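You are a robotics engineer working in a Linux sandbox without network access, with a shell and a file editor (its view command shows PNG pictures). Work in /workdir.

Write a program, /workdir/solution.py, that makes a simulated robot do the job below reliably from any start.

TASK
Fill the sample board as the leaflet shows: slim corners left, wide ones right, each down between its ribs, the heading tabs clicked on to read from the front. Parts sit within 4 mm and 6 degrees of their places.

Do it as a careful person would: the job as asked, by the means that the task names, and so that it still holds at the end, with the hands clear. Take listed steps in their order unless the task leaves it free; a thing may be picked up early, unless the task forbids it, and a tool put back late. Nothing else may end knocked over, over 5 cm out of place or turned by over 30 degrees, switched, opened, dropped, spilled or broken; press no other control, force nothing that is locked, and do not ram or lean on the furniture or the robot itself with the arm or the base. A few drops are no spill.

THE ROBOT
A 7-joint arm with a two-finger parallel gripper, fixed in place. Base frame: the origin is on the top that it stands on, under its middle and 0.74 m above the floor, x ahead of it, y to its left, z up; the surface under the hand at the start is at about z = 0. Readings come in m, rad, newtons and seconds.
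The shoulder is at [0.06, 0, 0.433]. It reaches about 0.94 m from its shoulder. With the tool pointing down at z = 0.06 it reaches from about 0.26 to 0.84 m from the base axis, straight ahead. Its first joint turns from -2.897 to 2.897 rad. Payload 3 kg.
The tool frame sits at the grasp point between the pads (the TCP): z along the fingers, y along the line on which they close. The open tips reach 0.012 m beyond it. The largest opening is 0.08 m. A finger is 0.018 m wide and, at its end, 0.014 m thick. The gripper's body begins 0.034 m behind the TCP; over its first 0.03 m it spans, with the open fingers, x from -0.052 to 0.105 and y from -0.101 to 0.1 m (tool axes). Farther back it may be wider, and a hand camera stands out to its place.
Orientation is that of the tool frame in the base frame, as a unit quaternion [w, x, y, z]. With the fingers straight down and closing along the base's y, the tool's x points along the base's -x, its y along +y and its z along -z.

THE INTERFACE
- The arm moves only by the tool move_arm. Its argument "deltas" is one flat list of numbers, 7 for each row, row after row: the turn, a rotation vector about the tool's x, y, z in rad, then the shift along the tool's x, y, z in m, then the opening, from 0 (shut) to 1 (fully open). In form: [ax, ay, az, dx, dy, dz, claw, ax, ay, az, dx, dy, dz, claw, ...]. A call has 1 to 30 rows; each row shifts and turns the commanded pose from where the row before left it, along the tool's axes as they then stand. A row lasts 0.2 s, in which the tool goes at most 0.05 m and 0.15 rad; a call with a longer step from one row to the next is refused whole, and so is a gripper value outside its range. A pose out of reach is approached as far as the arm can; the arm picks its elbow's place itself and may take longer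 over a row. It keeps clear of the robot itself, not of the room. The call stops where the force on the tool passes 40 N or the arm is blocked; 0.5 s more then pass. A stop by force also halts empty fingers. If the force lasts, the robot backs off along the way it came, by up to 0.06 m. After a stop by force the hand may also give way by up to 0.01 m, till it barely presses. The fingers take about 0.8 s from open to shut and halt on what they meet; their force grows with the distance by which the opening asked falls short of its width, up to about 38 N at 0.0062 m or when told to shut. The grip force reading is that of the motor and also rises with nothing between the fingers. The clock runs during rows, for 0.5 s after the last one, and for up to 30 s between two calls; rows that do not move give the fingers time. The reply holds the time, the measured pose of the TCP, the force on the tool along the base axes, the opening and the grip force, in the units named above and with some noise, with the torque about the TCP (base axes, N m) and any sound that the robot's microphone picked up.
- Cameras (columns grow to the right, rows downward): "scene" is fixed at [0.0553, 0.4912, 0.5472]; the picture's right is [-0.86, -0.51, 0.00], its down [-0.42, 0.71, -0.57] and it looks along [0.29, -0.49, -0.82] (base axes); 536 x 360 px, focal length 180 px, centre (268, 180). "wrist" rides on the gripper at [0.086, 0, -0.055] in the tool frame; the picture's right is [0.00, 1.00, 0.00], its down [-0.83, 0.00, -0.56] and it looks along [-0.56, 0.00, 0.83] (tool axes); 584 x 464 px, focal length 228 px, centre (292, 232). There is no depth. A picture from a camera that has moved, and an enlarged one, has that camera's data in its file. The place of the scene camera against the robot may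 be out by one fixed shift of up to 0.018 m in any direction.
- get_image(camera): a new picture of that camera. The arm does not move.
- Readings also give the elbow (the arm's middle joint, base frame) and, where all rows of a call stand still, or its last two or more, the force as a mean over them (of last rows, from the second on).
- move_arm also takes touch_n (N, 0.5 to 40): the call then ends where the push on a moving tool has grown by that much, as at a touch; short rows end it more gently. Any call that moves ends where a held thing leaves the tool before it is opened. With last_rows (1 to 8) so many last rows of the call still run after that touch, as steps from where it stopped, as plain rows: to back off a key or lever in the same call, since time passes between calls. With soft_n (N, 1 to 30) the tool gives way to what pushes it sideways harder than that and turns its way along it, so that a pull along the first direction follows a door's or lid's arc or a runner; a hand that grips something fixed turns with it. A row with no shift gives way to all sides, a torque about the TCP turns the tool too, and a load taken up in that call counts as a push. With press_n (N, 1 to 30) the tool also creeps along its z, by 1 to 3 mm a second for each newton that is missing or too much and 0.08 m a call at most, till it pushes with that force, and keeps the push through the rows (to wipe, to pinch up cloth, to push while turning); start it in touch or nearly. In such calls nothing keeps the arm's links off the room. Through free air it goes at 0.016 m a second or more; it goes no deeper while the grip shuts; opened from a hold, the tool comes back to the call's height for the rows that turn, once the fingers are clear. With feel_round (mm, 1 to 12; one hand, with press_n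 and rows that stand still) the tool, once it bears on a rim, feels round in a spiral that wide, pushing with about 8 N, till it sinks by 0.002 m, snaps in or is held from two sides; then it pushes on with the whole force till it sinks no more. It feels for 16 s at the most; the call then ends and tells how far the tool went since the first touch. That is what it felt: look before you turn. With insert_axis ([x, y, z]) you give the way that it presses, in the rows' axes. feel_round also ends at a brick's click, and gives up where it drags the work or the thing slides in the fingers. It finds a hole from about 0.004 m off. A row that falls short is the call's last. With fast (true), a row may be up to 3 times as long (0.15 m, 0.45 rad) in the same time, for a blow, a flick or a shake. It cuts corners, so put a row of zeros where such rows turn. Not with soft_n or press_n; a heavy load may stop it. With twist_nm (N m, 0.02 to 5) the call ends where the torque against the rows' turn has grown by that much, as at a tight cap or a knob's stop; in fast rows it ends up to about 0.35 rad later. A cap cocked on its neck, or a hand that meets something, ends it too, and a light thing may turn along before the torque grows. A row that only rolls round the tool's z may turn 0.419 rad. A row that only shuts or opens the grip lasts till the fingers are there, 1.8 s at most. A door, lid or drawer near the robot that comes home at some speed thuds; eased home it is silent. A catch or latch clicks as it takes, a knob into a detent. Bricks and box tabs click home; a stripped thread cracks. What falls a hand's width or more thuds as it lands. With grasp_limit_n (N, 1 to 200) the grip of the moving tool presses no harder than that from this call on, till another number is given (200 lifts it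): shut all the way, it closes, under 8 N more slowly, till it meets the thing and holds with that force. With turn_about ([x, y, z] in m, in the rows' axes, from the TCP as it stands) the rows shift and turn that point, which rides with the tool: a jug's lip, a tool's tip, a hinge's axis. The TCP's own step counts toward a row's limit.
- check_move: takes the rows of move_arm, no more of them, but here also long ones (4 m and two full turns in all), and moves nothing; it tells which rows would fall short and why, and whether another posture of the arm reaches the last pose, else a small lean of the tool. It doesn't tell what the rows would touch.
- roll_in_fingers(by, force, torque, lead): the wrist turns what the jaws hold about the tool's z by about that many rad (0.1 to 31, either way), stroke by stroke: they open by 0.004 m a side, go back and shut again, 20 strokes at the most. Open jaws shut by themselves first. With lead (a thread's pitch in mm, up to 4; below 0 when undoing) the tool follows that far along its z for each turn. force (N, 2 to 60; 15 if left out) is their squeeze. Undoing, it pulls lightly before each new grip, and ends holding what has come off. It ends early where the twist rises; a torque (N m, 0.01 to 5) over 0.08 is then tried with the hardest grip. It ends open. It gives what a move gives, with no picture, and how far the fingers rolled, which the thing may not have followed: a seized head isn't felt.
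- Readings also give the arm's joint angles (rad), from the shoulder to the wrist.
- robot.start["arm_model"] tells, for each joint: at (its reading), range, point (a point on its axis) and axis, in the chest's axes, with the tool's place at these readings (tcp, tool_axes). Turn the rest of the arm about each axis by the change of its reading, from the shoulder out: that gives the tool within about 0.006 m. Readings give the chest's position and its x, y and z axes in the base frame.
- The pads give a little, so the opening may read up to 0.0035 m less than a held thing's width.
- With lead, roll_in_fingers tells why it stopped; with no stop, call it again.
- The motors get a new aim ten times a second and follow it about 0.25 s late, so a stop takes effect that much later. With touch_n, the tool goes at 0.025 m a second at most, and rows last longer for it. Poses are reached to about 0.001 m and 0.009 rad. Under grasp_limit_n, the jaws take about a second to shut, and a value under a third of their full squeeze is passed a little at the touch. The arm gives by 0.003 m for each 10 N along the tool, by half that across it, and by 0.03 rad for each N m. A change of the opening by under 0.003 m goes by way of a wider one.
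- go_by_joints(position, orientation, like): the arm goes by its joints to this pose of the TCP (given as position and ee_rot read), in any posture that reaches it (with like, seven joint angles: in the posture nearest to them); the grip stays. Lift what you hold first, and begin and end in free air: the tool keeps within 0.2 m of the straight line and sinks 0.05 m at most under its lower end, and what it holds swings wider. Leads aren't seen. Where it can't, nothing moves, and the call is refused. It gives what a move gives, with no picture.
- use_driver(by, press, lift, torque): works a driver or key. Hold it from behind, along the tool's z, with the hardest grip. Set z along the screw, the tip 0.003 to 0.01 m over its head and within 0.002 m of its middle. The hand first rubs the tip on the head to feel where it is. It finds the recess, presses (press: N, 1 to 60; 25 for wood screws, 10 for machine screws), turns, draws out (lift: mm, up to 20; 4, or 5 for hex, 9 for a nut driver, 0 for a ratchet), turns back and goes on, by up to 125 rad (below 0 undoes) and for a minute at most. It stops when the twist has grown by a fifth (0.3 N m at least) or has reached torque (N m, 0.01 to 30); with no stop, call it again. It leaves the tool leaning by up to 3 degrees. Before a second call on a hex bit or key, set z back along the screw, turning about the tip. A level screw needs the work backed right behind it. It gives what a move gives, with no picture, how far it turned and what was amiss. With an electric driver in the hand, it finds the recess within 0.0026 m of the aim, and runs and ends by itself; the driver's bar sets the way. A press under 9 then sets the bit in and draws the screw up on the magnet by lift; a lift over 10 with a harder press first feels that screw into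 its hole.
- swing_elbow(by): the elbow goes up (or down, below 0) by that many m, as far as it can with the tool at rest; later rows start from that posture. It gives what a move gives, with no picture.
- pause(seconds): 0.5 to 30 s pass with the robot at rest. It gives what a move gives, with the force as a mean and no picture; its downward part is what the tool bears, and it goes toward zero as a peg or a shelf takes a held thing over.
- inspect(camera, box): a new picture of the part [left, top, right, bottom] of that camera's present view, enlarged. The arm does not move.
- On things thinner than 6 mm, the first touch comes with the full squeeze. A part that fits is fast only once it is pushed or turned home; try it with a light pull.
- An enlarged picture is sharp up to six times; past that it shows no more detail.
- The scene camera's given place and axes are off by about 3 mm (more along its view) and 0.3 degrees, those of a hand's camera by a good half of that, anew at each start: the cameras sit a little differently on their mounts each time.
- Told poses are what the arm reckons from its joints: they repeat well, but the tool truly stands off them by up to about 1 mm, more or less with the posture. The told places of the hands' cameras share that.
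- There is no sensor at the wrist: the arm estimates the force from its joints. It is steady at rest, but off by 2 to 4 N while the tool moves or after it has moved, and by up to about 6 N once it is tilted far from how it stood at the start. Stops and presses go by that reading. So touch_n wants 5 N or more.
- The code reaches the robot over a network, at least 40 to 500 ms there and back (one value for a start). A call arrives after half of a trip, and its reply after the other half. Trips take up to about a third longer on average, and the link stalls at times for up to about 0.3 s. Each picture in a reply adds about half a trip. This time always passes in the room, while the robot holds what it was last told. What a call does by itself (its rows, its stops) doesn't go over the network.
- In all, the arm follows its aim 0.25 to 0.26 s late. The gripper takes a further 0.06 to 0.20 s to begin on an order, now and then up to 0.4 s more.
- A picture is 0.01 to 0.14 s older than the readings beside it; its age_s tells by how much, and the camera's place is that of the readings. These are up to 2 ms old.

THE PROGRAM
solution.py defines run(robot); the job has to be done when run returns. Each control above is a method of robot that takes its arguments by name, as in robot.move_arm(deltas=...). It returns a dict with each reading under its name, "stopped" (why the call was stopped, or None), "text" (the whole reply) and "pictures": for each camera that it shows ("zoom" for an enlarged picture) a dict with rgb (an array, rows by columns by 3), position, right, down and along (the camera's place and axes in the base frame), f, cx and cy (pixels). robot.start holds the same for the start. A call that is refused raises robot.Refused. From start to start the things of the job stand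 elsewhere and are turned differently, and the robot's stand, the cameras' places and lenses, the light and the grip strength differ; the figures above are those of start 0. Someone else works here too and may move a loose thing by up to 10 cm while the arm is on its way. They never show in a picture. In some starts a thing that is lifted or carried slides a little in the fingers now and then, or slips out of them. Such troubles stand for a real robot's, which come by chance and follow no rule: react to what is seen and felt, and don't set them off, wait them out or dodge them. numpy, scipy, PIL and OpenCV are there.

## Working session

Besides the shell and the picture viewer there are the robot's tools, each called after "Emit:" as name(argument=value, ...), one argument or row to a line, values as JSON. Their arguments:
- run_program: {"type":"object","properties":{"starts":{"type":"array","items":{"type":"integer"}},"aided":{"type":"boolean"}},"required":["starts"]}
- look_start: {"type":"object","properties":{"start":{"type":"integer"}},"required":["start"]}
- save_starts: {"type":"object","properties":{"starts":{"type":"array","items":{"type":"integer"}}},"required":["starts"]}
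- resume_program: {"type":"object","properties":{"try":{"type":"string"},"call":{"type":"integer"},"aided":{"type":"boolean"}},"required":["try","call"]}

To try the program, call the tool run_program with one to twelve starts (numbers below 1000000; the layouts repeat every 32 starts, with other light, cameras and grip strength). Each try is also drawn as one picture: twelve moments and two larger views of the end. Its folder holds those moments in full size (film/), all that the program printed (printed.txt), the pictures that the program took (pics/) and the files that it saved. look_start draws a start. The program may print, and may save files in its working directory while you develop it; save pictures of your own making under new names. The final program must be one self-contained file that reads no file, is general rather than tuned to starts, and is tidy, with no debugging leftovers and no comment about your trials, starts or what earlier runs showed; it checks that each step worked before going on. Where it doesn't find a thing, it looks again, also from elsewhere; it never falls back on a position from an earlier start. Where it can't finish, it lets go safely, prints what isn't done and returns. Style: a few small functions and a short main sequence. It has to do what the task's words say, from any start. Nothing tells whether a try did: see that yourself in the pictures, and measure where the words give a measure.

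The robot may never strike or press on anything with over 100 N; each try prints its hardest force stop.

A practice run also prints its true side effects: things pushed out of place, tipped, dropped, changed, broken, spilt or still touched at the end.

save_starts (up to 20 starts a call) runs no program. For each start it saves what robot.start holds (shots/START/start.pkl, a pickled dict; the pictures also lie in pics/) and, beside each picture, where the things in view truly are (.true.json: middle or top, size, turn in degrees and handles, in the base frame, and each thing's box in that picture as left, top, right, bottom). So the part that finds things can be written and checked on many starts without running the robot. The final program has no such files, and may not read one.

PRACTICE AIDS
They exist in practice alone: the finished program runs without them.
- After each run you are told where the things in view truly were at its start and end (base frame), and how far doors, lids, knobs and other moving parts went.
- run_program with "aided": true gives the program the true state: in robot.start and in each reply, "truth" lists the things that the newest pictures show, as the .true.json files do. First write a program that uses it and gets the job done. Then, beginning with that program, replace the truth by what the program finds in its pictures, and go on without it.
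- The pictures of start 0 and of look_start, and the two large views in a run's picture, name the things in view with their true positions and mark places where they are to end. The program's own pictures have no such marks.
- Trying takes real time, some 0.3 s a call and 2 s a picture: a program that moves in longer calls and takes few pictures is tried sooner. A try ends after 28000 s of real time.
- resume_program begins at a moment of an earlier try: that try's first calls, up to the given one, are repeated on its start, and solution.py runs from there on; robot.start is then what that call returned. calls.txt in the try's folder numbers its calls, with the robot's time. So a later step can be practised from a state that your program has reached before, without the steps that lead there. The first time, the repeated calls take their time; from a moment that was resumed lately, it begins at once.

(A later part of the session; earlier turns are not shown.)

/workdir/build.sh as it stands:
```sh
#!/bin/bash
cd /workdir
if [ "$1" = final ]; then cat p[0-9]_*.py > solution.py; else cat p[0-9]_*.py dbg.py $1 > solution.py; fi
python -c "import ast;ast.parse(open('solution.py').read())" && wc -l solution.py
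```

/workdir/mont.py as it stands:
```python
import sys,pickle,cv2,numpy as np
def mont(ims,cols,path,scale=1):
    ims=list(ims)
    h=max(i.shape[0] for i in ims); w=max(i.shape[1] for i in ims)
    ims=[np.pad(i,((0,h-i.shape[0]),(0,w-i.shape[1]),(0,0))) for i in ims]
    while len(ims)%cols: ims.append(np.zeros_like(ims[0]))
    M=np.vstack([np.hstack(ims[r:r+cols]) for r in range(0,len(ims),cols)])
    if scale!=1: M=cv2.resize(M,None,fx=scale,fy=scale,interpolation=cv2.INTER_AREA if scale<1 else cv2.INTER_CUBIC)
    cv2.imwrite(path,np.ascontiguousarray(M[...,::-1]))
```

```bash
cd /workdir && cat p4_act.py && cat dbg.py && cat t22.py && cat off.py
```

```text
# ---------------------------------------------------------------- acting

class Trouble(Exception):
    """A step has not worked."""


class Arm:
    """Moves the hand through poses, always counting from where it was last measured."""

    def __init__(self, robot):
        self.robot, self.opening, self.clicked = robot, 0.08, False
        self.note(robot.start)

    def note(self, reply):
        self.reply, self.width = reply, reply["gripper_width"]
        self.clicked |= "heard: snap" in reply["text"] or "heard: click" in reply["text"]
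        tool = np.eye(4)
        tool[:3, :3], tool[:3, 3] = Rotation.from_quat(np.roll(reply["ee_rot"], -1)).as_matrix(), reply["position"]
        self.hand = tool @ FLIP
        self.pose = pose_of(self.hand)

    def is_at(self, pose, gap=0.008):
        miss = self.pose - pose
        return not self.reply["stopped"] and np.linalg.norm(miss[:3]) < gap and abs(wrap(miss[3])) < 0.06

    def attempt(self, poses, step=0.04, **options):
        """Goes as far along the poses as it can."""
        way = refine([self.pose, *poses], step, 0.125)
        tools = frame(way) @ FLIP
        steps = np.linalg.inv(tools[:-1]) @ tools[1:]
        rows = np.c_[Rotation.from_matrix(steps[:, :3, :3]).as_rotvec(), steps[:, :3, 3], np.full(len(steps), self.opening / 0.08)]
        for first in range(0, len(rows), 30):
            self.note(self.robot.move_arm(deltas=rows[first:first + 30].ravel().tolist(), **options))
            if self.reply["stopped"] or "out of reach" in self.reply["text"]:
                break

    def insist(self, arrived):
        if not arrived:
            raise Trouble((self.reply["stopped"] or "the arm fell short").split(";")[0])

    def go(self, poses, **options):
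        self.attempt(poses, **options)
        if not self.reply["stopped"] and not self.is_at(poses[-1], 0.003):  # after a push, the arm has to unbend first
            self.attempt(poses[-1:], **options)
        self.insist(self.is_at(poses[-1]))

    def hop(self, room, pose):
        """Goes to a pose near by, by the joints: straight moves would wind the elbow out."""
        joints = postures(room, pose[None])
        if joints is None:
            raise Trouble("a pose is out of reach")
        orientation = np.roll(Rotation.from_matrix((frame(pose) @ FLIP)[:3, :3]).as_quat(), 1)
        try:
            self.note(self.robot.go_by_joints(position=pose[:3].tolist(), orientation=orientation.tolist(), like=joints[0].tolist()))
        except self.robot.Refused as refusal:
            raise Trouble("the arm finds no way") from refusal
        self.insist(self.is_at(pose))

    def travel(self, room, end, opening=None):
        """Takes the route to a pose; the fingers take a new opening on the way, in the open."""
        first, *middle, last, _ = route(room, self.pose, end)
        for leg in (refine([self.pose, first], 0.07, 0.6), [*middle, *refine([last, end], 0.07, 0.6)]):
            for pose in leg:
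                if np.abs(frame(pose) - self.hand).max() > 0.003:
                    self.hop(room, pose)
            if opening not in (None, self.opening):
                self.grip(opening)

    def press(self, force, shift=at()):
        """Presses straight down, slowly moving by a shift meanwhile."""
        down = -(self.hand @ FLIP)[2, :3]
        self.attempt(np.linspace(self.pose, self.pose + shift, 5)[1:], step=0.002, press_n=force, insert_axis=down.tolist())

    def feel_for(self, level):
        """Circles outward, pressing down, till the hand sinks to a level; tells whether it did."""
        spiral = [at()] * 2 + [r * at(np.cos(a), np.sin(a)) for r, count in ((0.0017, 6), (0.0034, 12))
                               for a in np.arange(count) * 2 * np.pi / count]
        for shift in np.diff(spiral, axis=0):
            if self.pose[2] - level < 0.0018 or self.clicked:
                break
            self.press(10, shift)
        return -0.004 < self.pose[2] - level < 0.0025

    def grip(self, opening):
        self.opening = opening
        self.note(self.robot.move_arm(deltas=[0] * 6 + [opening / 0.08]))

    def release(self):
        if self.opening == 0 and self.width > 0.005:
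            self.grip(min(self.width + 0.009, 0.08))


class Job:
    """What is known of the place, and the steps that are taken in it."""

    def __init__(self, robot):
        self.arm, self.room, self.pieces = Arm(robot), None, list_pieces()
        self.grey, self.mount, self.barred = None, np.zeros(6), []

    def look(self):
        picture = self.arm.robot.get_image(camera="wrist")["pictures"]["wrist"]
        if self.grey is None:  # the gripper's grey body fills the picture's last rows
            self.grey = np.median(tints(picture["rgb"])[-10:], (0, 1))
        return View(picture, self.arm.hand, self.arm.width, self.grey, self.mount)

    def look_from(self, pose):
        """Looks from a pose, or from as little farther out as the folded arm needs."""
        gaps = (gap for gap in np.arange(0, 0.15, 0.01) if postures(self.room, outward(pose, gap - 0.015)[None]) is not None)
        self.arm.travel(self.room, outward(pose, next(gaps, 0)), 0.08)
        return self.look()

    def find_board(self):
        """Finds the board from above and calibrates the camera on it; gives its pose and the views."""
        for y in (0.05, 0.18, -0.08):
            first = self.look_from(at(0.38, y, 0.34, pitch=0.45))
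            board = follow_board(first, self.room.board) if self.room else spot_board(first)
            if board is not None:
                views = [first] + [self.look_from(compose(board, pose)) for pose in BOARD_VIEWS]
                self.mount, board, misfit = calibrate(views, board)
                if misfit < 0.3:
                    return board, views
        raise Trouble("the board was not found")

    def survey(self, shift=0.0):
        """Finds the board, the room and the loose pieces afresh; once there are none, checks those on the board."""
        board, views = self.find_board()
        views += [self.look_from(compose(board, at(shift) + pose)) for pose in TABLE_VIEWS]
        for view in views:
            view.remount(self.mount)
        self.room = Room(views, board)
        for view in views:
            self.room.blank(view)
        all_in = all(piece.seated for piece in self.pieces)
        for piece in self.pieces:
            piece.goal = compose(board, piece.slot)
            piece.seated = is_seen_home(piece, views) if all_in else piece.seated
        find_pieces(self.pieces, views, self.room)

    def recheck(self, piece, expected):
        """Measures a piece from close by."""
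        view = self.look()
        piece.pose, score = refit(piece, view, expected, at(0.015, 0.015, 0, 0.2), FLAT)
        if score < 0.3:
            piece.pose = None
            raise Trouble(f"the {piece.name} is not where it was")
        if piece.text:
            piece.pose, _ = read_tab(piece, piece.pose, [view])

    def pick(self, piece, grasp):
        """Takes hold of a piece and lifts it; gives False if a close look shows that a new plan is needed."""
        planned = piece.pose
        self.arm.travel(self.room, hover(compose(planned, grasp.pose), planned), grasp.opening)
        self.recheck(piece, planned)
        if apart(piece, piece.pose, planned) > 0.008:
            return False
        hand = compose(piece.pose, grasp.pose)
        self.arm.attempt([up(hand, 0.02), hand], touch_n=8)
        self.arm.insist(np.linalg.norm((self.arm.pose - hand)[:3]) < (0.003 if planned[2] == 0 else 0.007))
        self.arm.grip(0)
        if not -0.005 < self.arm.width - grasp.width < grasp.opening - grasp.width - 0.006:
            self.arm.grip(grasp.opening)
            raise Trouble(f"the fingers missed the {piece.name}")
        self.arm.go([hover(hand, piece.pose)], step=0.015)
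        return True

    def has_slid(self, piece, grasp):
        """Whether the piece is seen to sit in the fingers otherwise than it was taken."""
        in_hand = np.linalg.inv(frame(grasp.held))
        slide, score = refit(piece, self.look(), at(), at(0.015), at(0.001), lambda shifts: self.arm.hand @ frame(shifts) @ in_hand)
        return score < 0.45 or abs(slide[0]) > 0.003

    def seat(self, piece, hand):
        """Lowers the hand till the piece is in its slot or clicks onto its pegs; tells whether it went home."""
        self.arm.clicked = False
        self.arm.attempt([up(hand, -0.0005)], step=0.0015, touch_n=8)
        sunk = self.arm.feel_for(hand[2])
        if piece.text and sunk and not self.arm.clicked:
            self.arm.press(25)
        return sunk or self.arm.clicked

    def put(self, piece, grasp, target):
        """Sets a piece down; one that will not go into its place is taken back to where it lay."""
        hand, at_home = compose(target, grasp.held), target is piece.goal
        self.arm.travel(self.room, hover(hand, target))
        slid = target[2] > 0 and self.has_slid(piece, grasp)
        if not slid:
            self.arm.attempt([up(hand, 0.011)], touch_n=8)
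        missed = at_home and not slid and not self.seat(piece, hand)
        if slid or missed:
            print(f"The {piece.name} does not sit right and is taken anew.")
            self.arm.go([hover(hand, target)], step=0.015)
            target, hand, at_home = piece.pose, compose(piece.pose, grasp.pose), False
            self.arm.travel(self.room, hover(hand, target))
        if not at_home:
            self.arm.attempt([up(hand, 0.0005)], touch_n=8)
        self.arm.release()
        self.arm.go([hover(self.arm.pose, target)], step=0.015)
        piece.seated = at_home
        self.recheck(piece, target)
        if missed or at_home and apart(piece, piece.pose, target) > 0.0065:
            piece.pose = None  # the board may have crept

    def move(self, piece, grasp, target):
        """Picks and puts. A pose that can't be got to is barred from later plans, unless a piece was at fault."""
        aim = compose(piece.pose, grasp.pose)
        try:
            if self.pick(piece, grasp):
                aim = compose(target, grasp.held)
                self.put(piece, grasp, target)
        except Trouble as trouble:
            if piece.pose is not None and "left the tool" not in str(trouble):
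                self.barred.append(aim)
            raise

    def wipe(self, first, last, opening):
        """Shifts a piece with a fingertip on its top."""
        self.arm.travel(self.room, up(first, 0.03), opening)
        self.arm.attempt([up(first, 0.01)])
        self.arm.attempt([up(first, -0.008)], step=0.002, touch_n=6)
        for _ in range(3):  # a jolt may stop the stroke
            self.arm.press(8)
            x, y, _, turn = (last - self.arm.pose)[:4]
            self.arm.press(8, at(x, y, 0, wrap(turn)))
            if not self.arm.reply["stopped"]:
                break

    def push_home(self, piece, first, last, opening):
        """Wipes a piece that lies at or behind its place into it."""
        self.wipe(first, last, opening)
        piece.seated = self.seat(piece, last)
        self.arm.go([up(last, 0.03)], step=0.015)

    def advance(self, piece):
        """Makes the next move for a piece; gives False if there is none."""
        planner = Planner(self.room, self.pieces, piece, self.arm.pose, self.barred)
        if can_be_pushed_home(piece) and (stroke := planner.stroke(piece.goal, (0,))):
            self.push_home(piece, *stroke)
            if piece.seated:
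                piece.pose = piece.goal
                return True
        if plan := planner.lift():
            self.move(piece, *plan)
        elif plan := planner.drag():
            self.wipe(*plan)
            self.arm.go([up(self.arm.pose, 0.03)], step=0.015)
            piece.pose = None
        return bool(plan)

    def let_go(self):
        """Sets down whatever the hand may hold, and raises the hand."""
        if self.arm.opening == 0 and self.arm.width > 0.005:
            self.arm.attempt([up(self.arm.pose, 0.016 - self.arm.pose[2])], touch_n=8)
        self.arm.release()
        self.arm.attempt([up(self.arm.pose, max(0.085 - self.arm.pose[2], 0))], step=0.015)

    def settle(self, piece):
        """Works on a piece till it is in its place, looking round afresh after any trouble."""
        for _ in range(14):
            try:
                for shift in (0, 0.03, -0.03):
                    if piece.pose is None:
                        self.survey(shift)
                if piece.pose is None or piece.seated or not self.advance(piece):
                    return
            except Trouble as trouble:
                print(f"Trying again: {trouble}.")
                self.let_go()
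                piece.pose = None


def run(robot):
    job = Job(robot)
    try:
        job.survey()
        for _ in range(3):
            job.barred.clear()
            for piece in job.pieces:
                job.settle(piece)
            job.survey()
            if all(piece.seated for piece in job.pieces):
                break
    except Trouble as trouble:
        print(f"Stopped: {trouble}.")
        job.let_go()
    left = [piece.name for piece in job.pieces if not piece.seated]
    print("Not done: " + ", ".join(left) if left else "The board is filled.")


# ======== dev only
import pickle as _pk, time as _t, traceback as _tb
_CAP = 1300
_LOG = open("log.txt", "w"); _REC = []; _ST = {"truth": None, "n": 0, "pic": 0}
def _log(*a): print(f"[{_ST['n']}]", *a, file=_LOG, flush=True)
def _mm(p): return None if p is None else "(%.1f %.1f %.1f %.1f°" % (p[0]*1e3, p[1]*1e3, p[2]*1e3, np.degrees(wrap(p[3]))) + (" %.0f° %.0f°)" % tuple(np.degrees(p[4:])) if np.abs(p[4:]).max() > .008 else ")")
def _true(piece):
    name = piece.colour + " heading tab" if piece.text else piece.name + " sample"
    for t in _ST["truth"] or []:
        if t["name"] == name:
            a = np.radians(t["yaw"] + 90); c = np.array(t["centre"]); tilt = np.radians(t["tilt"])
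            if piece.text: return at(c[0], c[1], c[2] - .007, wrap(a - np.pi / 2), tilt)
            return at(*(c[:2] + np.array([np.cos(a), np.sin(a)]) * (.0467 + .707 * piece.width) / 2), c[2] - .009, wrap(a + .75 * np.pi), tilt)
def _side(out):
    b = bearing(out["position"]); return (np.array(out["elbow"]) - SHOULDER) @ [-np.sin(b), np.cos(b), 0]
class _Proxy:
    def __init__(s, r): s.r = r; s.start = r.start; s.Refused = r.Refused
    def __getattr__(s, k):
        def f(**kw):
            _ST["n"] += 1
            _ST["k"] = k
            if _ST["n"] > _CAP: raise RuntimeError("call cap")
            try: out = getattr(s.r, k)(**kw)
            except s.Refused as e: _log("REFUSED", k, str(e)[:150]); raise
            if "like" in kw and np.abs(np.array(kw["like"]) - out["joint angles"]).max() > .25: _log("POSTURE", np.round(kw["like"], 2), np.round(out["joint angles"], 2))
            if k in ("get_image", "inspect"): _ST["truth"] = out.get("truth"); _ST["pic"] += 1; _ST["last"] = out["pictures"]
            elif k == "check_move":
                if "every row is in reach" not in out["text"]: _log("  check:", out["text"][:150].replace("\n", " "))
            else:
                extra = [l for l in out["text"].split("\n") if not l.startswith(("clock", "position", "ee_rot", "wrist_force", "ft_torque", "gripper_width", "grip_force", "joint angles", "elbow", "chest", "mean force", "joints allow", "head pan", "hardest press", "stops so far", "stopped in"))]
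                _log(" ", k, len(kw.get("deltas", [])) // 7, {a: b for a, b in kw.items() if a not in ("deltas", "insert_axis", "position", "orientation", "like")} or "", np.round(np.array(out["position"]) * 1e3, 1).tolist(), "w%.1f" % (out["gripper_width"] * 1e3), "F", np.round(out["wrist_force"]).tolist(), "q4 %.2f side %.0f t%.0f" % (out["joint angles"][3], _side(out) * 1e3, out["clock"]), (out["stopped"] or "").split(";")[0], " ".join(extra)[:260])
                if "leant" in out["text"] or "thud" in out["text"]: _log("ALERT", " ".join(extra)[:200])
            return out
        return f
def _wrap(owner, name, after):
    old = owner[name] if isinstance(owner, dict) else getattr(owner, name)
    def new(*a, **k):
        out = old(*a, **k); after(out, *a, **k); return out
    if isinstance(owner, dict): owner[name] = new
    else: setattr(owner, name, new)
_G = globals()
def _a_fit(out, *a): _ST["score"] = out[1]; _ST["fit"] = out[0]
_wrap(_G, "fit", _a_fit)
def _a_refit(out, piece, view, start, spread, steps, place=frame):
    M = place(_ST["fit"][None])[0]; e = pose_of(M); T = _true(piece)
    _log("refit" if place is frame else "held ", piece.name, "pic", _ST["pic"], "score %.2f" % _ST["score"], "moved", _mm(_ST["fit"] - start), "err", None if T is None else _mm(e - T), "true-goal", None if T is None or piece.goal is None or np.linalg.norm(T[:2] - piece.goal[:2]) > .06 else _mm(T - piece.goal))
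    _REC.append(dict(kind="refit", pic=_ST["pic"], piece=piece.name, start=start, fit=_ST["fit"], M=M, M0=place(start[None])[0], true=T, held=place is not frame, score=_ST["score"]))
_wrap(_G, "refit", _a_refit)
def _a_look(out, job): _REC.append(dict(kind="look", pic=_ST["pic"], picture=_ST["last"]["wrist"], hand=job.arm.hand, width=job.arm.width, truth=_ST["truth"]))
_wrap(Job, "look", _a_look)
_wrap(Planner, "lift", lambda out, pl: _log("CHOOSE", pl.piece.name, "at", _mm(pl.piece.pose), *(("grasp", _mm(out[0].pose), "w", out[0].width, "to", "goal" if out[1] is pl.piece.goal else _mm(out[1])) if out else ("NO WAY",))))
_wrap(Planner, "stroke", lambda out, pl, *a: _log("CHOOSE stroke", pl.piece.name, "at", _mm(pl.piece.pose), *((_mm(out[0]), _mm(out[1]), out[2]) if out else ("NO WAY",))))
_wrap(Job, "seat", lambda out, job, p, hand: _log("SEAT", p.name, out, _mm(job.arm.pose - hand), job.arm.clicked))
def _a_find(out, job, *a, **k):
    _ST["job"] = job
    _REC.append(dict(kind="survey", pic=_ST["pic"], mount=job.mount, board=job.room.board, poses=[p.pose for p in job.pieces], seated=[p.seated for p in job.pieces]))
    _log("FOUND", "; ".join(f"{p.name[:-7] if not p.text else p.name}:{'=' if p.seated else _mm(p.pose)}" for p in job.pieces))
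_wrap(Job, "survey", _a_find)
_wrap(_G, "calibrate", lambda out, *a: _log("CAL", np.round(out[0] * 1e3, 1), _mm(out[1]), round(out[2], 3)))
_wrap(Arm, "hop", lambda out, arm, room, pose: None if "go_by_joints" == _ST.get("k") else _log("  ROWS instead of joints", _ST.get("refused"))) 
_run = run
def run(robot):
    global print
    import builtins
    def print(*a, **k):
        if "file" in k: builtins.print(*a, **k)
        else: _log("PRINT", *a); _ST["said"] = _ST.get("said", []) + [a[0]]
    t0 = _t.process_time()
    try: _run(_Proxy(robot))
    except Exception: _log(_tb.format_exc()); print(_tb.format_exc()[-400:])
    _log("cpu", _t.process_time() - t0)
    builtins.print(len(_ST.get("said", [])), "prints; last:", _ST.get("said", [""])[-1])
    job = _ST.get("job")
    if job: _pk.dump(dict(rec=_REC, grey=job.grey, mount=job.mount, board=job.room.board), open("rec.pkl", "wb"))
from off import *
from collections import defaultdict
def relief(corner,pose,view):
    """How dark the darkest line along a corner's legs is; its back has none."""
    face = floor_grid(compose(pose, at(LEG / 2, LEG / 2, 0.016)), LEG / 2, 0.0005)
    light, width = view.read(view.tint, face)[..., 2], round(corner.width / 0.0005)
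    lines = []
    for legs in (light, light.T):
        slope = np.diff(np.median(legs[width:-8, :width + 1], 0))
        profile = np.cumsum(slope - np.median(slope))
        lines.append((np.minimum(profile[:-6], profile[6:]) - profile[3:-3]).max())
    return lines
if __name__=='__main__':
  D=defaultdict(list); P={p.name:p for p in list_pieces()}
  for run,s in [(18,5),(18,7),(18,2),(18,10),(17,5),(17,10),(17,2),(17,7)]:
    R=Rec(run,s)
    for i,F in R.fits.items():
        if F['piece'] in P and not P[F['piece']].text and not F['held'] and F['fit'][2]==0 and F['score']>.4:
            r=np.array(relief(P[F['piece']],F['fit'],R.view(i)))*1e3; D[F['piece']].append((r.max(),r.min(),f'{run}/{s}/{i}'))
  for k in P:
    if k in D: print(k[:-7],' '.join(f'{a:.0f}/{b:.0f}' for a,b,c in sorted(D[k])[:10]),sorted(D[k])[0][2])
import pickle,glob,numpy as np,cv2,time,sys
from mont import mont
for f in sorted(glob.glob('p[0-9]_*.py')): exec(compile(open(f).read(),f,'exec'))
np.set_printoptions(suppress=True,linewidth=200)
def mm(p): return None if p is None else "(%.0f %.0f %.0f %.0f° %.0f° %.0f°)"%(*(p[:3]*1e3),*np.degrees(wrap(p[3:])))
def draw(im,view,piece,M,col=(0,255,0),k=1):
    P=carry(M,piece.outline[:,:3]); cv2.polylines(im,[np.int32(((view.pixels(P)+.5)*k-.5)*16)],True,col,1,cv2.LINE_AA,4)
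SHOW=np.array([(220,190,130),(120,170,170),(0,0,0),(255,255,255),(255,230,0),(110,50,20),(255,0,0),(0,200,0),(0,0,255),(255,120,0)],np.uint8)
def labim(v): return (SHOW[v.label]*(.5+.5*v.clear[...,None])+np.array([60,0,60])*(1-v.clear[...,None])).astype(np.uint8)
class Rec:
    def __init__(s,run,start):
        D=pickle.load(open(f'runs/{run:03d}_start{start}/rec.pkl','rb')); s.D=D
        s.looks={r['pic']:r for r in D['rec'] if r['kind']=='look'}; s.fits={r['pic']:r for r in D['rec'] if r['kind']=='refit'}
        s.surveys=[r for r in D['rec'] if r['kind']=='survey']
    def mount(s,i): return ([r for r in s.surveys if r['pic']<i] or s.surveys)[-1 if i>s.surveys[0]['pic'] else 0]['mount']
    def view(s,i,mount=None): L=s.looks[i]; return View(L['picture'],L['hand'],L['width'],s.D['grey'],s.mount(i) if mount is None else mount)
    def rgb(s,i): return s.looks[i]['picture']['rgb']
    def job(s,k=0,find=False,n=10):
        S=s.surveys[k]; job=Job.__new__(Job); job.mount=S['mount']; job.ids=list(range(S['pic']-n+1,S['pic']+1)); job.views=V=[s.view(i,S['mount']) for i in job.ids]
        job.room=Room(V,S['board']); job.pieces=list_pieces()
        for v in V: job.room.blank(v)
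        for p,q,t in zip(job.pieces,S['poses'],S.get('seated',[0]*18)): p.goal=compose(S['board'],p.slot); p.pose=q; p.seated=t
        if find:
            find_pieces(job.pieces,V,job.room)
        class FakeArm:
            pose=at(.4,0,.1,0,.3); barred=[]
            def reaches(s,p): return True
        job.arm=FakeArm(); return job
    def crop(s,i,k=2,half=100,lab=False):
        v=s.view(i); F=s.fits[i]; p={p.name:p for p in list_pieces()}[F['piece']]
        im=cv2.resize(labim(v) if lab else s.rgb(i),None,fx=k,fy=k,interpolation=cv2.INTER_CUBIC)
        if F['true'] is not None: draw(im,v,p,frame(F['true']*(1,1,1,1,0,0)),(0,255,0),k)
        draw(im,v,p,F['M'],(255,0,255),k)
        c=np.int32(v.pixels(carry(F['M0'],np.array([[.028,.028,.01]] if not p.text else [[0,0,.01]])))[0]*k); h=half*k
        return cv2.copyMakeBorder(im,h,h,h,h,cv2.BORDER_CONSTANT)[c[1]:c[1]+2*h,c[0]:c[0]+2*h]
    def overlay(s,job,j,k=1,lab=False):
        v=job.views[j]; im=cv2.resize(labim(v) if lab else s.rgb(job.ids[j]),None,fx=k,fy=k,interpolation=cv2.INTER_CUBIC)
        for p in job.pieces:
            if p.pose is not None: draw(im,v,p,frame(p.pose),(255,0,255),k)
        return im
def why(room,heights,poses,opening,load=np.zeros((0,3))):
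    way=refine(poses,.02,.2)
    for i,pose in list(enumerate(way))[::-1]:
        for n,pts in [(f'hand{k}',lattice(b,.02)) for k,b in enumerate(HAND)]+[(f'fing{k}',lattice(b,.006)) for k,b in enumerate(fingers(opening))]+[('load',load)]:
            P=carry(frame(pose),pts)
            if not is_free(room,heights,P):
                k=(P[:,2]-room.under(P,heights)).argmin(); return f'{n} {i}/{len(way)} '+(f'{P[k].round(3)} h={room.under(P,heights)[k]:.3f}' if P[k,2]<room.under(P,heights)[k] else 'plate')
    J=postures(room,way)
    if J is None:
        for pose in way[::-1]:
            if postures(room,pose[None]) is None:
                if postures(None,pose[None]) is not None: return f'walls at {mm(pose)}'
                q=solve_arm(pose[None])[0][0]; ok=np.isfinite(q).all(-1)&(np.abs(q[:,4])<1.7)
                if not ok.any(): return f'no ik {mm(pose)}'
                q=q[ok]; ex=np.maximum(JOINT_RANGE[:,0]-q,q-JOINT_RANGE[:,1]); b=ex.max(1).argmin()
                return f'joint {ex[b].argmax()+1} {q[b].round(2)} at {mm(pose)}'
    if np.abs(np.diff(J[:,3:],axis=0)).max()>=.7: return 'jump'
    return 'ok'
def explain(job,p,target,sl=slice(0,30)):
    room=job.room; H=height_map(room,job.pieces); O=height_map(room,[q for q in job.pieces if q is not p])
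    for g in list_grasps(p)[sl]:
        h=compose(p.pose,g.pose); a=why(room,H,route(room,job.arm.pose,hover(h,p.pose))+[h],g.opening)
        h2=compose(target,g.held); trip=[hover(h,p.pose)]+route(room,hover(h,p.pose),hover(h2,target))+[h2]
        print('     ',mm(g.pose),a,'|',why(room,O,trip,g.opening,local(g.held,rim_points(p))))
```

```bash
cd /workdir && ./build.sh && cat lg.sh sl.sh cr.py ed.py && ls runs | tail -8
```

```text
1113 solution.py
#!/bin/bash
# lg.sh RUN START : the events of a try
grep -E "PRINT|ALERT|NO WAY|stroke|SEAT.*False|CAL|cpu|Traceback|Error|stopped|blocked|40 N" runs/$(printf %03d $1)_start$2/log.txt | sed -E 's/CAL \[[^]]*\]/CAL/' | cut -c1-${3:-170}
#!/bin/bash
# sl.sh RUN START FROM TO : part of a log
awk -v a=$3 -v b=$4 '{n=substr($1,2)+0; if(n>=a&&n<=b)print}' runs/$(printf %03d $1)_start$2/log.txt | sed -E "s/\{'position.*\]\} /{} /; s/ +/ /g" | cut -c1-${5:-200}
from off import *
R=Rec(int(sys.argv[1]),int(sys.argv[2])); ids=[int(a) for a in sys.argv[3:]]
mont([R.crop(i,1,150) for i in ids]+[R.crop(i,1,150,True) for i in ids],len(ids),'v/a.png')
def edit(path, *pairs):
    s=open(path).read()
    for old,new in pairs:
        if isinstance(old,tuple): old=s[s.index(old[0]):(s.index(old[1],s.index(old[0])) if old[1] else None)]
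        assert old in s, old
        s=s.replace(old,new)
    open(path,'w').write(s)
017_start10
017_start2
017_start5
017_start7
018_start10
018_start2
018_start5
018_start7
```

Emit:
run_program(
  starts=[13,19,20,21],
  aided=true,
)

```text
start 13: the program ran to its end; ended at 1104 s after 738 calls; force stops 1, the hardest at 40 N; side effects: none; picture: runs/019_start13/film.png
truly, at the start (base frame, m): sample board middle [0.303, 0.242, 0.011], turned -91.0 degrees; slim black corner sample middle [0.223, -0.014, 0.009], turned -95.0 degrees; slim white corner sample middle [0.373, 0.486, 0.009], turned -92.0 degrees; slim gold corner sample middle [0.335, -0.16, 0.009], turned -111.0 degrees; slim brown corner sample middle [0.278, 0.607, 0.009], turned -66.0 degrees; slim red corner sample middle [0.443, 0.483, 0.009], turned -87.0 degrees; medium black corner sample middle [0.228, -0.148, 0.009], turned -81.0 degrees; medium white corner sample middle [0.279, 0.483, 0.009], turned -98.0 degrees; medium gold corner sample middle [0.441, 0.607, 0.009], turned -90.0 degrees; medium brown corner sample middle [0.441, -0.016, 0.009], turned -89.0 degrees; medium red corner sample middle [0.371, -0.013, 0.009], turned -94.0 degrees; wide black corner sample middle [0.443, -0.174, 0.009], turned -88.0 degrees; wide white corner sample middle [0.369, 0.608, 0.009], turned -92.0 degrees; wide gold corner sample middle [0.509, -0.017, 0.009], turned -87.0 degrees; wide brown corner sample middle [0.533, 0.651, 0.009], turned -108.0 degrees; wide red corner sample middle [0.522, 0.497, 0.009], turned -91.0 degrees
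truly, at the end (base frame, m): sample board middle [0.303, 0.241, 0.011], turned -91.0 degrees; slim black corner sample middle [0.391, 0.347, 0.023], turned -91.0 degrees; slim white corner sample middle [0.34, 0.348, 0.023], turned -91.0 degrees; slim gold corner sample middle [0.29, 0.35, 0.023], turned -90.0 degrees; slim brown corner sample middle [0.239, 0.351, 0.023], turned -91.0 degrees; slim red corner sample middle [0.187, 0.351, 0.023], turned -91.0 degrees; medium black corner sample middle [0.387, 0.239, 0.023], turned -91.0 degrees; medium white corner sample middle [0.336, 0.241, 0.023], turned -91.0 degrees; medium gold corner sample middle [0.286, 0.243, 0.023], turned -91.0 degrees; medium brown corner sample middle [0.235, 0.243, 0.023], turned -91.0 degrees; medium red corner sample middle [0.184, 0.244, 0.023], turned -91.0 degrees; wide black corner sample middle [0.383, 0.132, 0.023], turned -91.0 degrees; wide white corner sample middle [0.332, 0.132, 0.023], turned -92.0 degrees; wide gold corner sample middle [0.281, 0.133, 0.023], turned -91.0 degrees; wide brown corner sample middle [0.23, 0.135, 0.023], turned -91.0 degrees; wide red corner sample middle [0.179, 0.136, 0.023], turned -91.0 degrees
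4 prints; last: The board is filled.

start 19: the program ran to its end; ended at 870 s after 701 calls; force stops 1, the hardest at 40 N; side effects: none; picture: runs/019_start19/film.png
truly, at the start (base frame, m): sample board middle [0.309, 0.238, 0.011], turned -87.0 degrees; slim black corner sample middle [0.211, -0.03, 0.009], turned -60.0 degrees; slim white corner sample middle [0.356, 0.485, 0.009], turned -96.0 degrees; slim brown corner sample middle [0.229, 0.625, 0.009], turned -75.0 degrees; slim red corner sample middle [0.442, 0.483, 0.009], turned -87.0 degrees; medium black corner sample middle [0.233, -0.162, 0.009], turned -110.0 degrees; medium white corner sample middle [0.234, 0.484, 0.009], turned -76.0 degrees; medium gold corner sample middle [0.441, 0.607, 0.009], turned -90.0 degrees; medium brown corner sample middle [0.441, -0.016, 0.009], turned -89.0 degrees; medium red corner sample middle [0.371, -0.013, 0.009], turned -94.0 degrees; wide white corner sample middle [0.369, 0.608, 0.009], turned -92.0 degrees; wide gold corner sample middle [0.51, -0.026, 0.009], turned -86.0 degrees; wide brown corner sample middle [0.522, 0.64, 0.009], turned -82.0 degrees; wide red corner sample middle [0.509, 0.484, 0.009], turned -89.0 degrees; green heading tab middle [0.519, -0.138, 0.007], turned -105.0 degrees; blue heading tab middle [0.611, 0.572, 0.007], turned -95.0 degrees
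truly, at the end (base frame, m): sample board middle [0.309, 0.237, 0.011], turned -87.0 degrees; slim black corner sample middle [0.39, 0.35, 0.023], turned -87.0 degrees; slim white corner sample middle [0.339, 0.346, 0.023], turned -87.0 degrees; slim gold corner sample middle [0.288, 0.344, 0.023], turned -87.0 degrees; slim brown corner sample middle [0.237, 0.341, 0.023], turned -86.0 degrees; slim red corner sample middle [0.186, 0.338, 0.023], turned -87.0 degrees; medium black corner sample middle [0.393, 0.242, 0.023], turned -87.0 degrees; medium white corner sample middle [0.342, 0.239, 0.023], turned -87.0 degrees; medium gold corner sample middle [0.292, 0.236, 0.023], turned -87.0 degrees; medium brown corner sample middle [0.241, 0.233, 0.023], turned -87.0 degrees; medium red corner sample middle [0.19, 0.23, 0.023], turned -87.0 degrees; wide black corner sample middle [0.398, 0.134, 0.023], turned -86.0 degrees; wide white corner sample middle [0.346, 0.131, 0.023], turned -87.0 degrees; wide gold corner sample middle [0.296, 0.129, 0.023], turned -87.0 degrees; wide brown corner sample middle [0.245, 0.125, 0.023], turned -86.0 degrees; wide red corner sample middle [0.193, 0.123, 0.023], turned -87.0 degrees
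2 prints; last: The board is filled.

start 20: the program ran to its end; ended at 808 s after 619 calls; force stops 0; side effects: none; picture: runs/019_start20/film.png
truly, at the start (base frame, m): sample board middle [0.324, 0.137, 0.011], turned -89.0 degrees; slim black corner sample middle [0.269, -0.128, 0.009], turned -84.0 degrees; slim white corner sample middle [0.358, 0.376, 0.009], turned -98.0 degrees; slim brown corner sample middle [0.284, 0.536, 0.009], turned -103.0 degrees; slim red corner sample middle [0.443, 0.383, 0.009], turned -87.0 degrees; medium black corner sample middle [0.25, -0.271, 0.009], turned -79.0 degrees; medium white corner sample middle [0.228, 0.381, 0.009], turned -93.0 degrees; medium gold corner sample middle [0.452, 0.494, 0.009], turned -91.0 degrees; medium brown corner sample middle [0.441, -0.116, 0.009], turned -89.0 degrees; medium red corner sample middle [0.371, -0.113, 0.009], turned -94.0 degrees; wide white corner sample middle [0.369, 0.508, 0.009], turned -92.0 degrees; wide gold corner sample middle [0.517, -0.14, 0.009], turned -93.0 degrees; wide brown corner sample middle [0.552, 0.51, 0.009], turned -125.0 degrees; wide red corner sample middle [0.509, 0.384, 0.009], turned -89.0 degrees; green heading tab middle [0.529, -0.252, 0.007], turned -95.0 degrees; blue heading tab middle [0.628, 0.409, 0.007], turned 24.0 degrees
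truly, at the end (base frame, m): sample board middle [0.324, 0.136, 0.011], turned -89.0 degrees; slim black corner sample middle [0.409, 0.245, 0.023], turned -89.0 degrees; slim white corner sample middle [0.357, 0.245, 0.023], turned -89.0 degrees; slim gold corner sample middle [0.308, 0.243, 0.023], turned -89.0 degrees; slim brown corner sample middle [0.255, 0.243, 0.023], turned -89.0 degrees; slim red corner sample middle [0.205, 0.241, 0.023], turned -89.0 degrees; medium black corner sample middle [0.409, 0.137, 0.023], turned -89.0 degrees; medium white corner sample middle [0.358, 0.137, 0.023], turned -88.0 degrees; medium gold corner sample middle [0.307, 0.136, 0.023], turned -89.0 degrees; medium brown corner sample middle [0.256, 0.135, 0.023], turned -89.0 degrees; medium red corner sample middle [0.205, 0.134, 0.023], turned -89.0 degrees; wide black corner sample middle [0.409, 0.029, 0.023], turned -89.0 degrees; wide white corner sample middle [0.357, 0.029, 0.023], turned -89.0 degrees; wide gold corner sample middle [0.307, 0.028, 0.023], turned -89.0 degrees; wide brown corner sample middle [0.257, 0.027, 0.023], turned -89.0 degrees; wide red corner sample middle [0.206, 0.026, 0.023], turned -88.0 degrees
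2 prints; last: The board is filled.

start 21: the program ran to its end; ended at 1162 s after 918 calls; force stops 0; side effects: none; picture: runs/019_start21/film.png
truly, at the start (base frame, m): sample board middle [0.308, 0.288, 0.011], turned -95.0 degrees; slim black corner sample middle [0.3, -0.014, 0.009], turned -90.0 degrees; slim white corner sample middle [0.373, 0.536, 0.009], turned -92.0 degrees; slim gold corner sample middle [0.372, -0.087, 0.009], turned -91.0 degrees; slim brown corner sample middle [0.218, 0.655, 0.009], turned -53.0 degrees; slim red corner sample middle [0.443, 0.533, 0.009], turned -87.0 degrees; medium black corner sample middle [0.204, -0.01, 0.009], turned -75.0 degrees; medium white corner sample middle [0.301, 0.535, 0.009], turned -91.0 degrees; medium gold corner sample middle [0.452, 0.649, 0.009], turned -89.0 degrees; medium brown corner sample middle [0.441, 0.034, 0.009], turned -89.0 degrees; medium red corner sample middle [0.371, 0.037, 0.009], turned -94.0 degrees; wide black corner sample middle [0.439, -0.087, 0.009], turned -90.0 degrees; wide white corner sample middle [0.369, 0.658, 0.009], turned -92.0 degrees; wide gold corner sample middle [0.518, 0.036, 0.009], turned -85.0 degrees; wide brown corner sample middle [0.529, 0.671, 0.009], turned -90.0 degrees; wide red corner sample middle [0.509, 0.534, 0.009], turned -89.0 degrees
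truly, at the end (base frame, m): sample board middle [0.308, 0.287, 0.011], turned -95.0 degrees; slim black corner sample middle [0.404, 0.386, 0.023], turned -95.0 degrees; slim white corner sample middle [0.353, 0.391, 0.023], turned -96.0 degrees; slim gold corner sample middle [0.304, 0.396, 0.023], turned -95.0 degrees; slim brown corner sample middle [0.253, 0.401, 0.023], turned -96.0 degrees; slim red corner sample middle [0.201, 0.405, 0.023], turned -96.0 degrees; medium black corner sample middle [0.393, 0.28, 0.023], turned -95.0 degrees; medium white corner sample middle [0.342, 0.283, 0.023], turned -95.0 degrees; medium gold corner sample middle [0.291, 0.288, 0.023], turned -95.0 degrees; medium brown corner sample middle [0.24, 0.293, 0.023], turned -95.0 degrees; medium red corner sample middle [0.19, 0.298, 0.023], turned -95.0 degrees; wide black corner sample middle [0.381, 0.171, 0.023], turned -95.0 degrees; wide white corner sample middle [0.33, 0.176, 0.023], turned -95.0 degrees; wide gold corner sample middle [0.28, 0.182, 0.023], turned -95.0 degrees; wide brown corner sample middle [0.229, 0.185, 0.023], turned -95.0 degrees; wide red corner sample middle [0.178, 0.19, 0.023], turned -95.0 degrees
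6 prints; last: The board is filled.
```

```bash
cd /workdir; for s in 13 19 20 21; do echo == $s; ./lg.sh 19 $s 190 | grep -v -E "touch_n|CAL"; done
```

```text
== 13
[59] SEAT slim red corner True (0.4 0.4 0.4 -0.0° -1° 0°) False
[79] SEAT slim brown corner True (-0.7 0.3 0.7 0.1°) False
[101] SEAT slim gold corner True (0.6 -0.1 0.0 0.3°) False
[111]   move_arm 3  [374.7, 505.3, 59.4] w0.0 F [-2.0, -1.0, 1.0] q4 1.94 side -1 t177 stopped in row 3: the held thing left the tool 
[111] PRINT Trying again: stopped in row 3: the held thing left the tool.
[172] PRINT The slim white corner does not sit right and is taken anew.
[191] SEAT slim white corner True (0.4 0.2 0.6 0.3°) False
[212] SEAT slim black corner True (0.3 -0.4 0.7 -0.4°) False
[235] SEAT medium red corner True (0.1 0.4 -0.2 -0.1°) False
[263] SEAT medium brown corner True (0.3 0.3 0.3 -0.1°) False
[287] SEAT medium gold corner True (-0.6 -0.1 0.3 0.2°) False
[305] SEAT medium white corner True (0.1 -0.0 -0.1 -0.3°) False
[349] SEAT medium black corner True (0.1 -0.4 0.2 -0.3°) False
[376] CHOOSE stroke wide red corner at (247.2 137.2 19.0 134.5°) (228.0 137.4 50.1 -0.5° 17° 0°) (193.5 137.3 45.1 -0.8° 17° 0°) 0.0
[393] SEAT wide red corner True (-1.0 -0.9 0.3 0.4°) False
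[416] PRINT Trying again: the arm finds no way.
[505] SEAT wide brown corner True (0.0 0.2 -0.4 -0.0°) False
[526] SEAT wide gold corner True (-0.2 0.2 0.0 0.0°) False
[550] SEAT wide white corner True (0.6 -0.1 0.0 0.0°) False
[551]   move_arm 1  [333.9, 149.7, 31.2] w74.5 F [-3.0, -0.0, 1.0] q4 2.77 side 6 t832 stopped in row 1: the force on the tool passed its limit at 40 N (the readings are from after the stop)
[570] SEAT wide black corner True (0.9 0.5 0.4 -0.2°) False
[738] PRINT The board is filled.
[738] cpu 81.431724625
== 19
[60] SEAT slim red corner True (-0.2 0.6 -0.1 0.4°) False
[80] SEAT slim brown corner True (0.3 0.5 0.1 0.4°) False
[101] SEAT slim gold corner True (0.3 0.0 -0.2 0.2°) False
[117] SEAT slim white corner True (0.9 0.3 0.6 0.2°) False
[141] SEAT slim black corner True (0.9 -0.2 0.5 0.0°) False
[161] SEAT medium red corner True (0.6 0.9 0.2 -0.2°) False
[181] SEAT medium brown corner True (-0.1 -0.1 0.0 0.0°) False
[204] SEAT medium gold corner True (0.0 0.0 0.4 0.4°) False
[221] SEAT medium white corner True (0.8 0.5 0.3 -0.2°) False
[244] SEAT medium black corner True (0.2 1.1 -0.1 -0.1°) False
[263] PRINT Trying again: the arm finds no way.
[359] CHOOSE stroke wide red corner at (261.6 128.4 19.0 138.8°) (242.5 127.1 50.1 3.8° 17° 0°) (207.3 124.1 45.1 3.3° 17° 0°) 0.0
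[369]   move_arm 20 {'press_n': 8} [213.7, 124.8, 50.2] w0.0 F [-0.0, -0.0, 1.0] q4 2.91 side -71 t464 stopped in row 18: the force on the tool passed its limit at 40 N (the readings are fro
[372] SEAT wide red corner True (0.8 0.1 0.5 -0.1°) False
[416] SEAT wide brown corner True (0.1 0.3 -0.0 0.3°) False
[437] SEAT wide gold corner True (0.4 0.1 0.2 0.2°) False
[461] SEAT wide white corner True (1.0 0.7 0.6 0.1°) False
[480] SEAT wide black corner True (1.4 0.8 -0.2 -0.1°) False
[551] CHOOSE wide tab at (693.1 -15.0 0.0 -82.4°) NO WAY
[551] CHOOSE stroke wide tab at (693.1 -15.0 0.0 -82.4°) (679.7 -65.2 25.0 -14.9°) (599.7 -65.4 25.0 -14.9°) 0.08
[701] PRINT The board is filled.
[701] cpu 68.01703223300001
== 20
[60] SEAT slim red corner True (0.6 0.8 0.7 -0.1°) False
[83] SEAT slim brown corner True (1.0 -0.1 0.5 0.2°) False
[106] SEAT slim gold corner True (0.3 -0.7 -0.6 0.1°) False
[123] SEAT slim white corner True (0.1 0.5 0.5 0.3°) False
[144] SEAT slim black corner True (1.5 -0.1 1.2 0.3°) False
[168] CHOOSE stroke medium red corner at (244.6 133.7 19.0 136.7°) (225.4 132.5 50.1 9.2° 17° -0°) (215.7 133.3 45.1 8.9° 17° 0°) 0.0
[179] SEAT medium red corner True (0.6 0.3 -0.0 0.2°) False
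[200] SEAT medium brown corner True (-0.0 0.4 -0.2 -0.1°) False
[224] SEAT medium gold corner True (0.5 0.5 -0.4 0.0°) False
[241] SEAT medium white corner True (0.7 1.1 -0.3 0.1°) False
[261] SEAT medium black corner True (0.3 0.1 0.0 0.0°) False
[280] PRINT Trying again: the arm finds no way.
[376] CHOOSE stroke wide red corner at (246.2 25.8 19.0 135.8°) (230.8 26.3 50.9 -29.2° 32° -0°) (222.1 26.8 45.9 -28.6° 32° -0°) 0.0
[392] SEAT wide red corner True (1.0 0.7 -0.1 0.2°) False
[419] SEAT wide brown corner True (0.6 0.3 0.5 -0.1°) False
[441] SEAT wide gold corner True (0.1 -0.2 0.6 -0.2°) False
[463] SEAT wide white corner True (-0.2 0.3 0.2 -0.1°) False
[482] SEAT wide black corner True (0.4 0.1 0.0 -0.2°) False
[529] ALERT the wrist leant on something, up to 9 N heard: snap
[619] PRINT The board is filled.
[619] cpu 61.304456516
== 21
[62] SEAT slim red corner True (-0.5 0.3 0.1 -0.1°) False
[82] SEAT slim brown corner True (0.1 0.4 -0.1 0.1°) False
[102] SEAT slim gold corner True (0.2 0.3 0.4 0.3°) False
[117] SEAT slim white corner True (0.7 0.9 -0.5 0.1°) False
[138] SEAT slim black corner True (-0.0 0.3 -0.3 0.2°) False
[159] SEAT medium red corner True (0.1 0.2 -0.3 0.2°) False
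[178] SEAT medium brown corner True (-0.1 0.2 0.3 0.3°) False
[201] SEAT medium gold corner True (0.4 0.6 0.5 0.1°) False
[219] SEAT medium white corner True (1.6 1.0 0.5 -0.0°) False
[237]   go_by_joints 0  [354.8, -58.9, 62.6] w0.0 F [2.0, -0.0, -2.0] q4 2.46 side -29 t307 the held thing left the tool stopped: the held thing left the tool; the commanded pose is now the 
[237] PRINT Trying again: the held thing left the tool.
[301] SEAT medium black corner True (0.8 0.6 1.3 0.2°) False
[338] SEAT wide red corner True (-0.8 0.4 -0.4 0.1°) False
[381] SEAT wide brown corner True (-0.4 0.4 -0.0 0.2°) False
[401] SEAT wide gold corner True (-0.7 0.6 -0.5 0.2°) False
[424] SEAT wide white corner True (0.3 0.7 0.3 -0.2°) False
[442] SEAT wide black corner True (0.1 -0.3 -0.2 -0.0°) False
[488] CHOOSE medium tab at (613.6 613.0 0.0 -85.6°) NO WAY
[488] CHOOSE stroke medium tab at (613.6 613.0 0.0 -85.6°) (613.2 589.5 27.8 169.4° 46° 0°) (533.2 589.3 27.8 169.4° 46° 0°) 0.0
[614] SEAT wide tab False (2.6 -1.7 8.0 -0.0°) False
[614] PRINT The wide tab does not sit right and is taken anew.
[682]   go_by_joints 0  [455.8, -42.2, 57.6] w0.0 F [2.0, -1.0, -0.0] q4 2.60 side 3 t872 the held thing left the tool stopped: the held thing left the tool; the commanded pose is now the me
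[682] PRINT Trying again: the held thing left the tool.
[764] SEAT wide tab False (2.7 -2.6 7.5 -0.0°) False
[764] PRINT The wide tab does not sit right and is taken anew.
[835] PRINT The wide tab does not sit right and is taken anew.
[918] PRINT The board is filled.
[918] cpu 84.82385598
```

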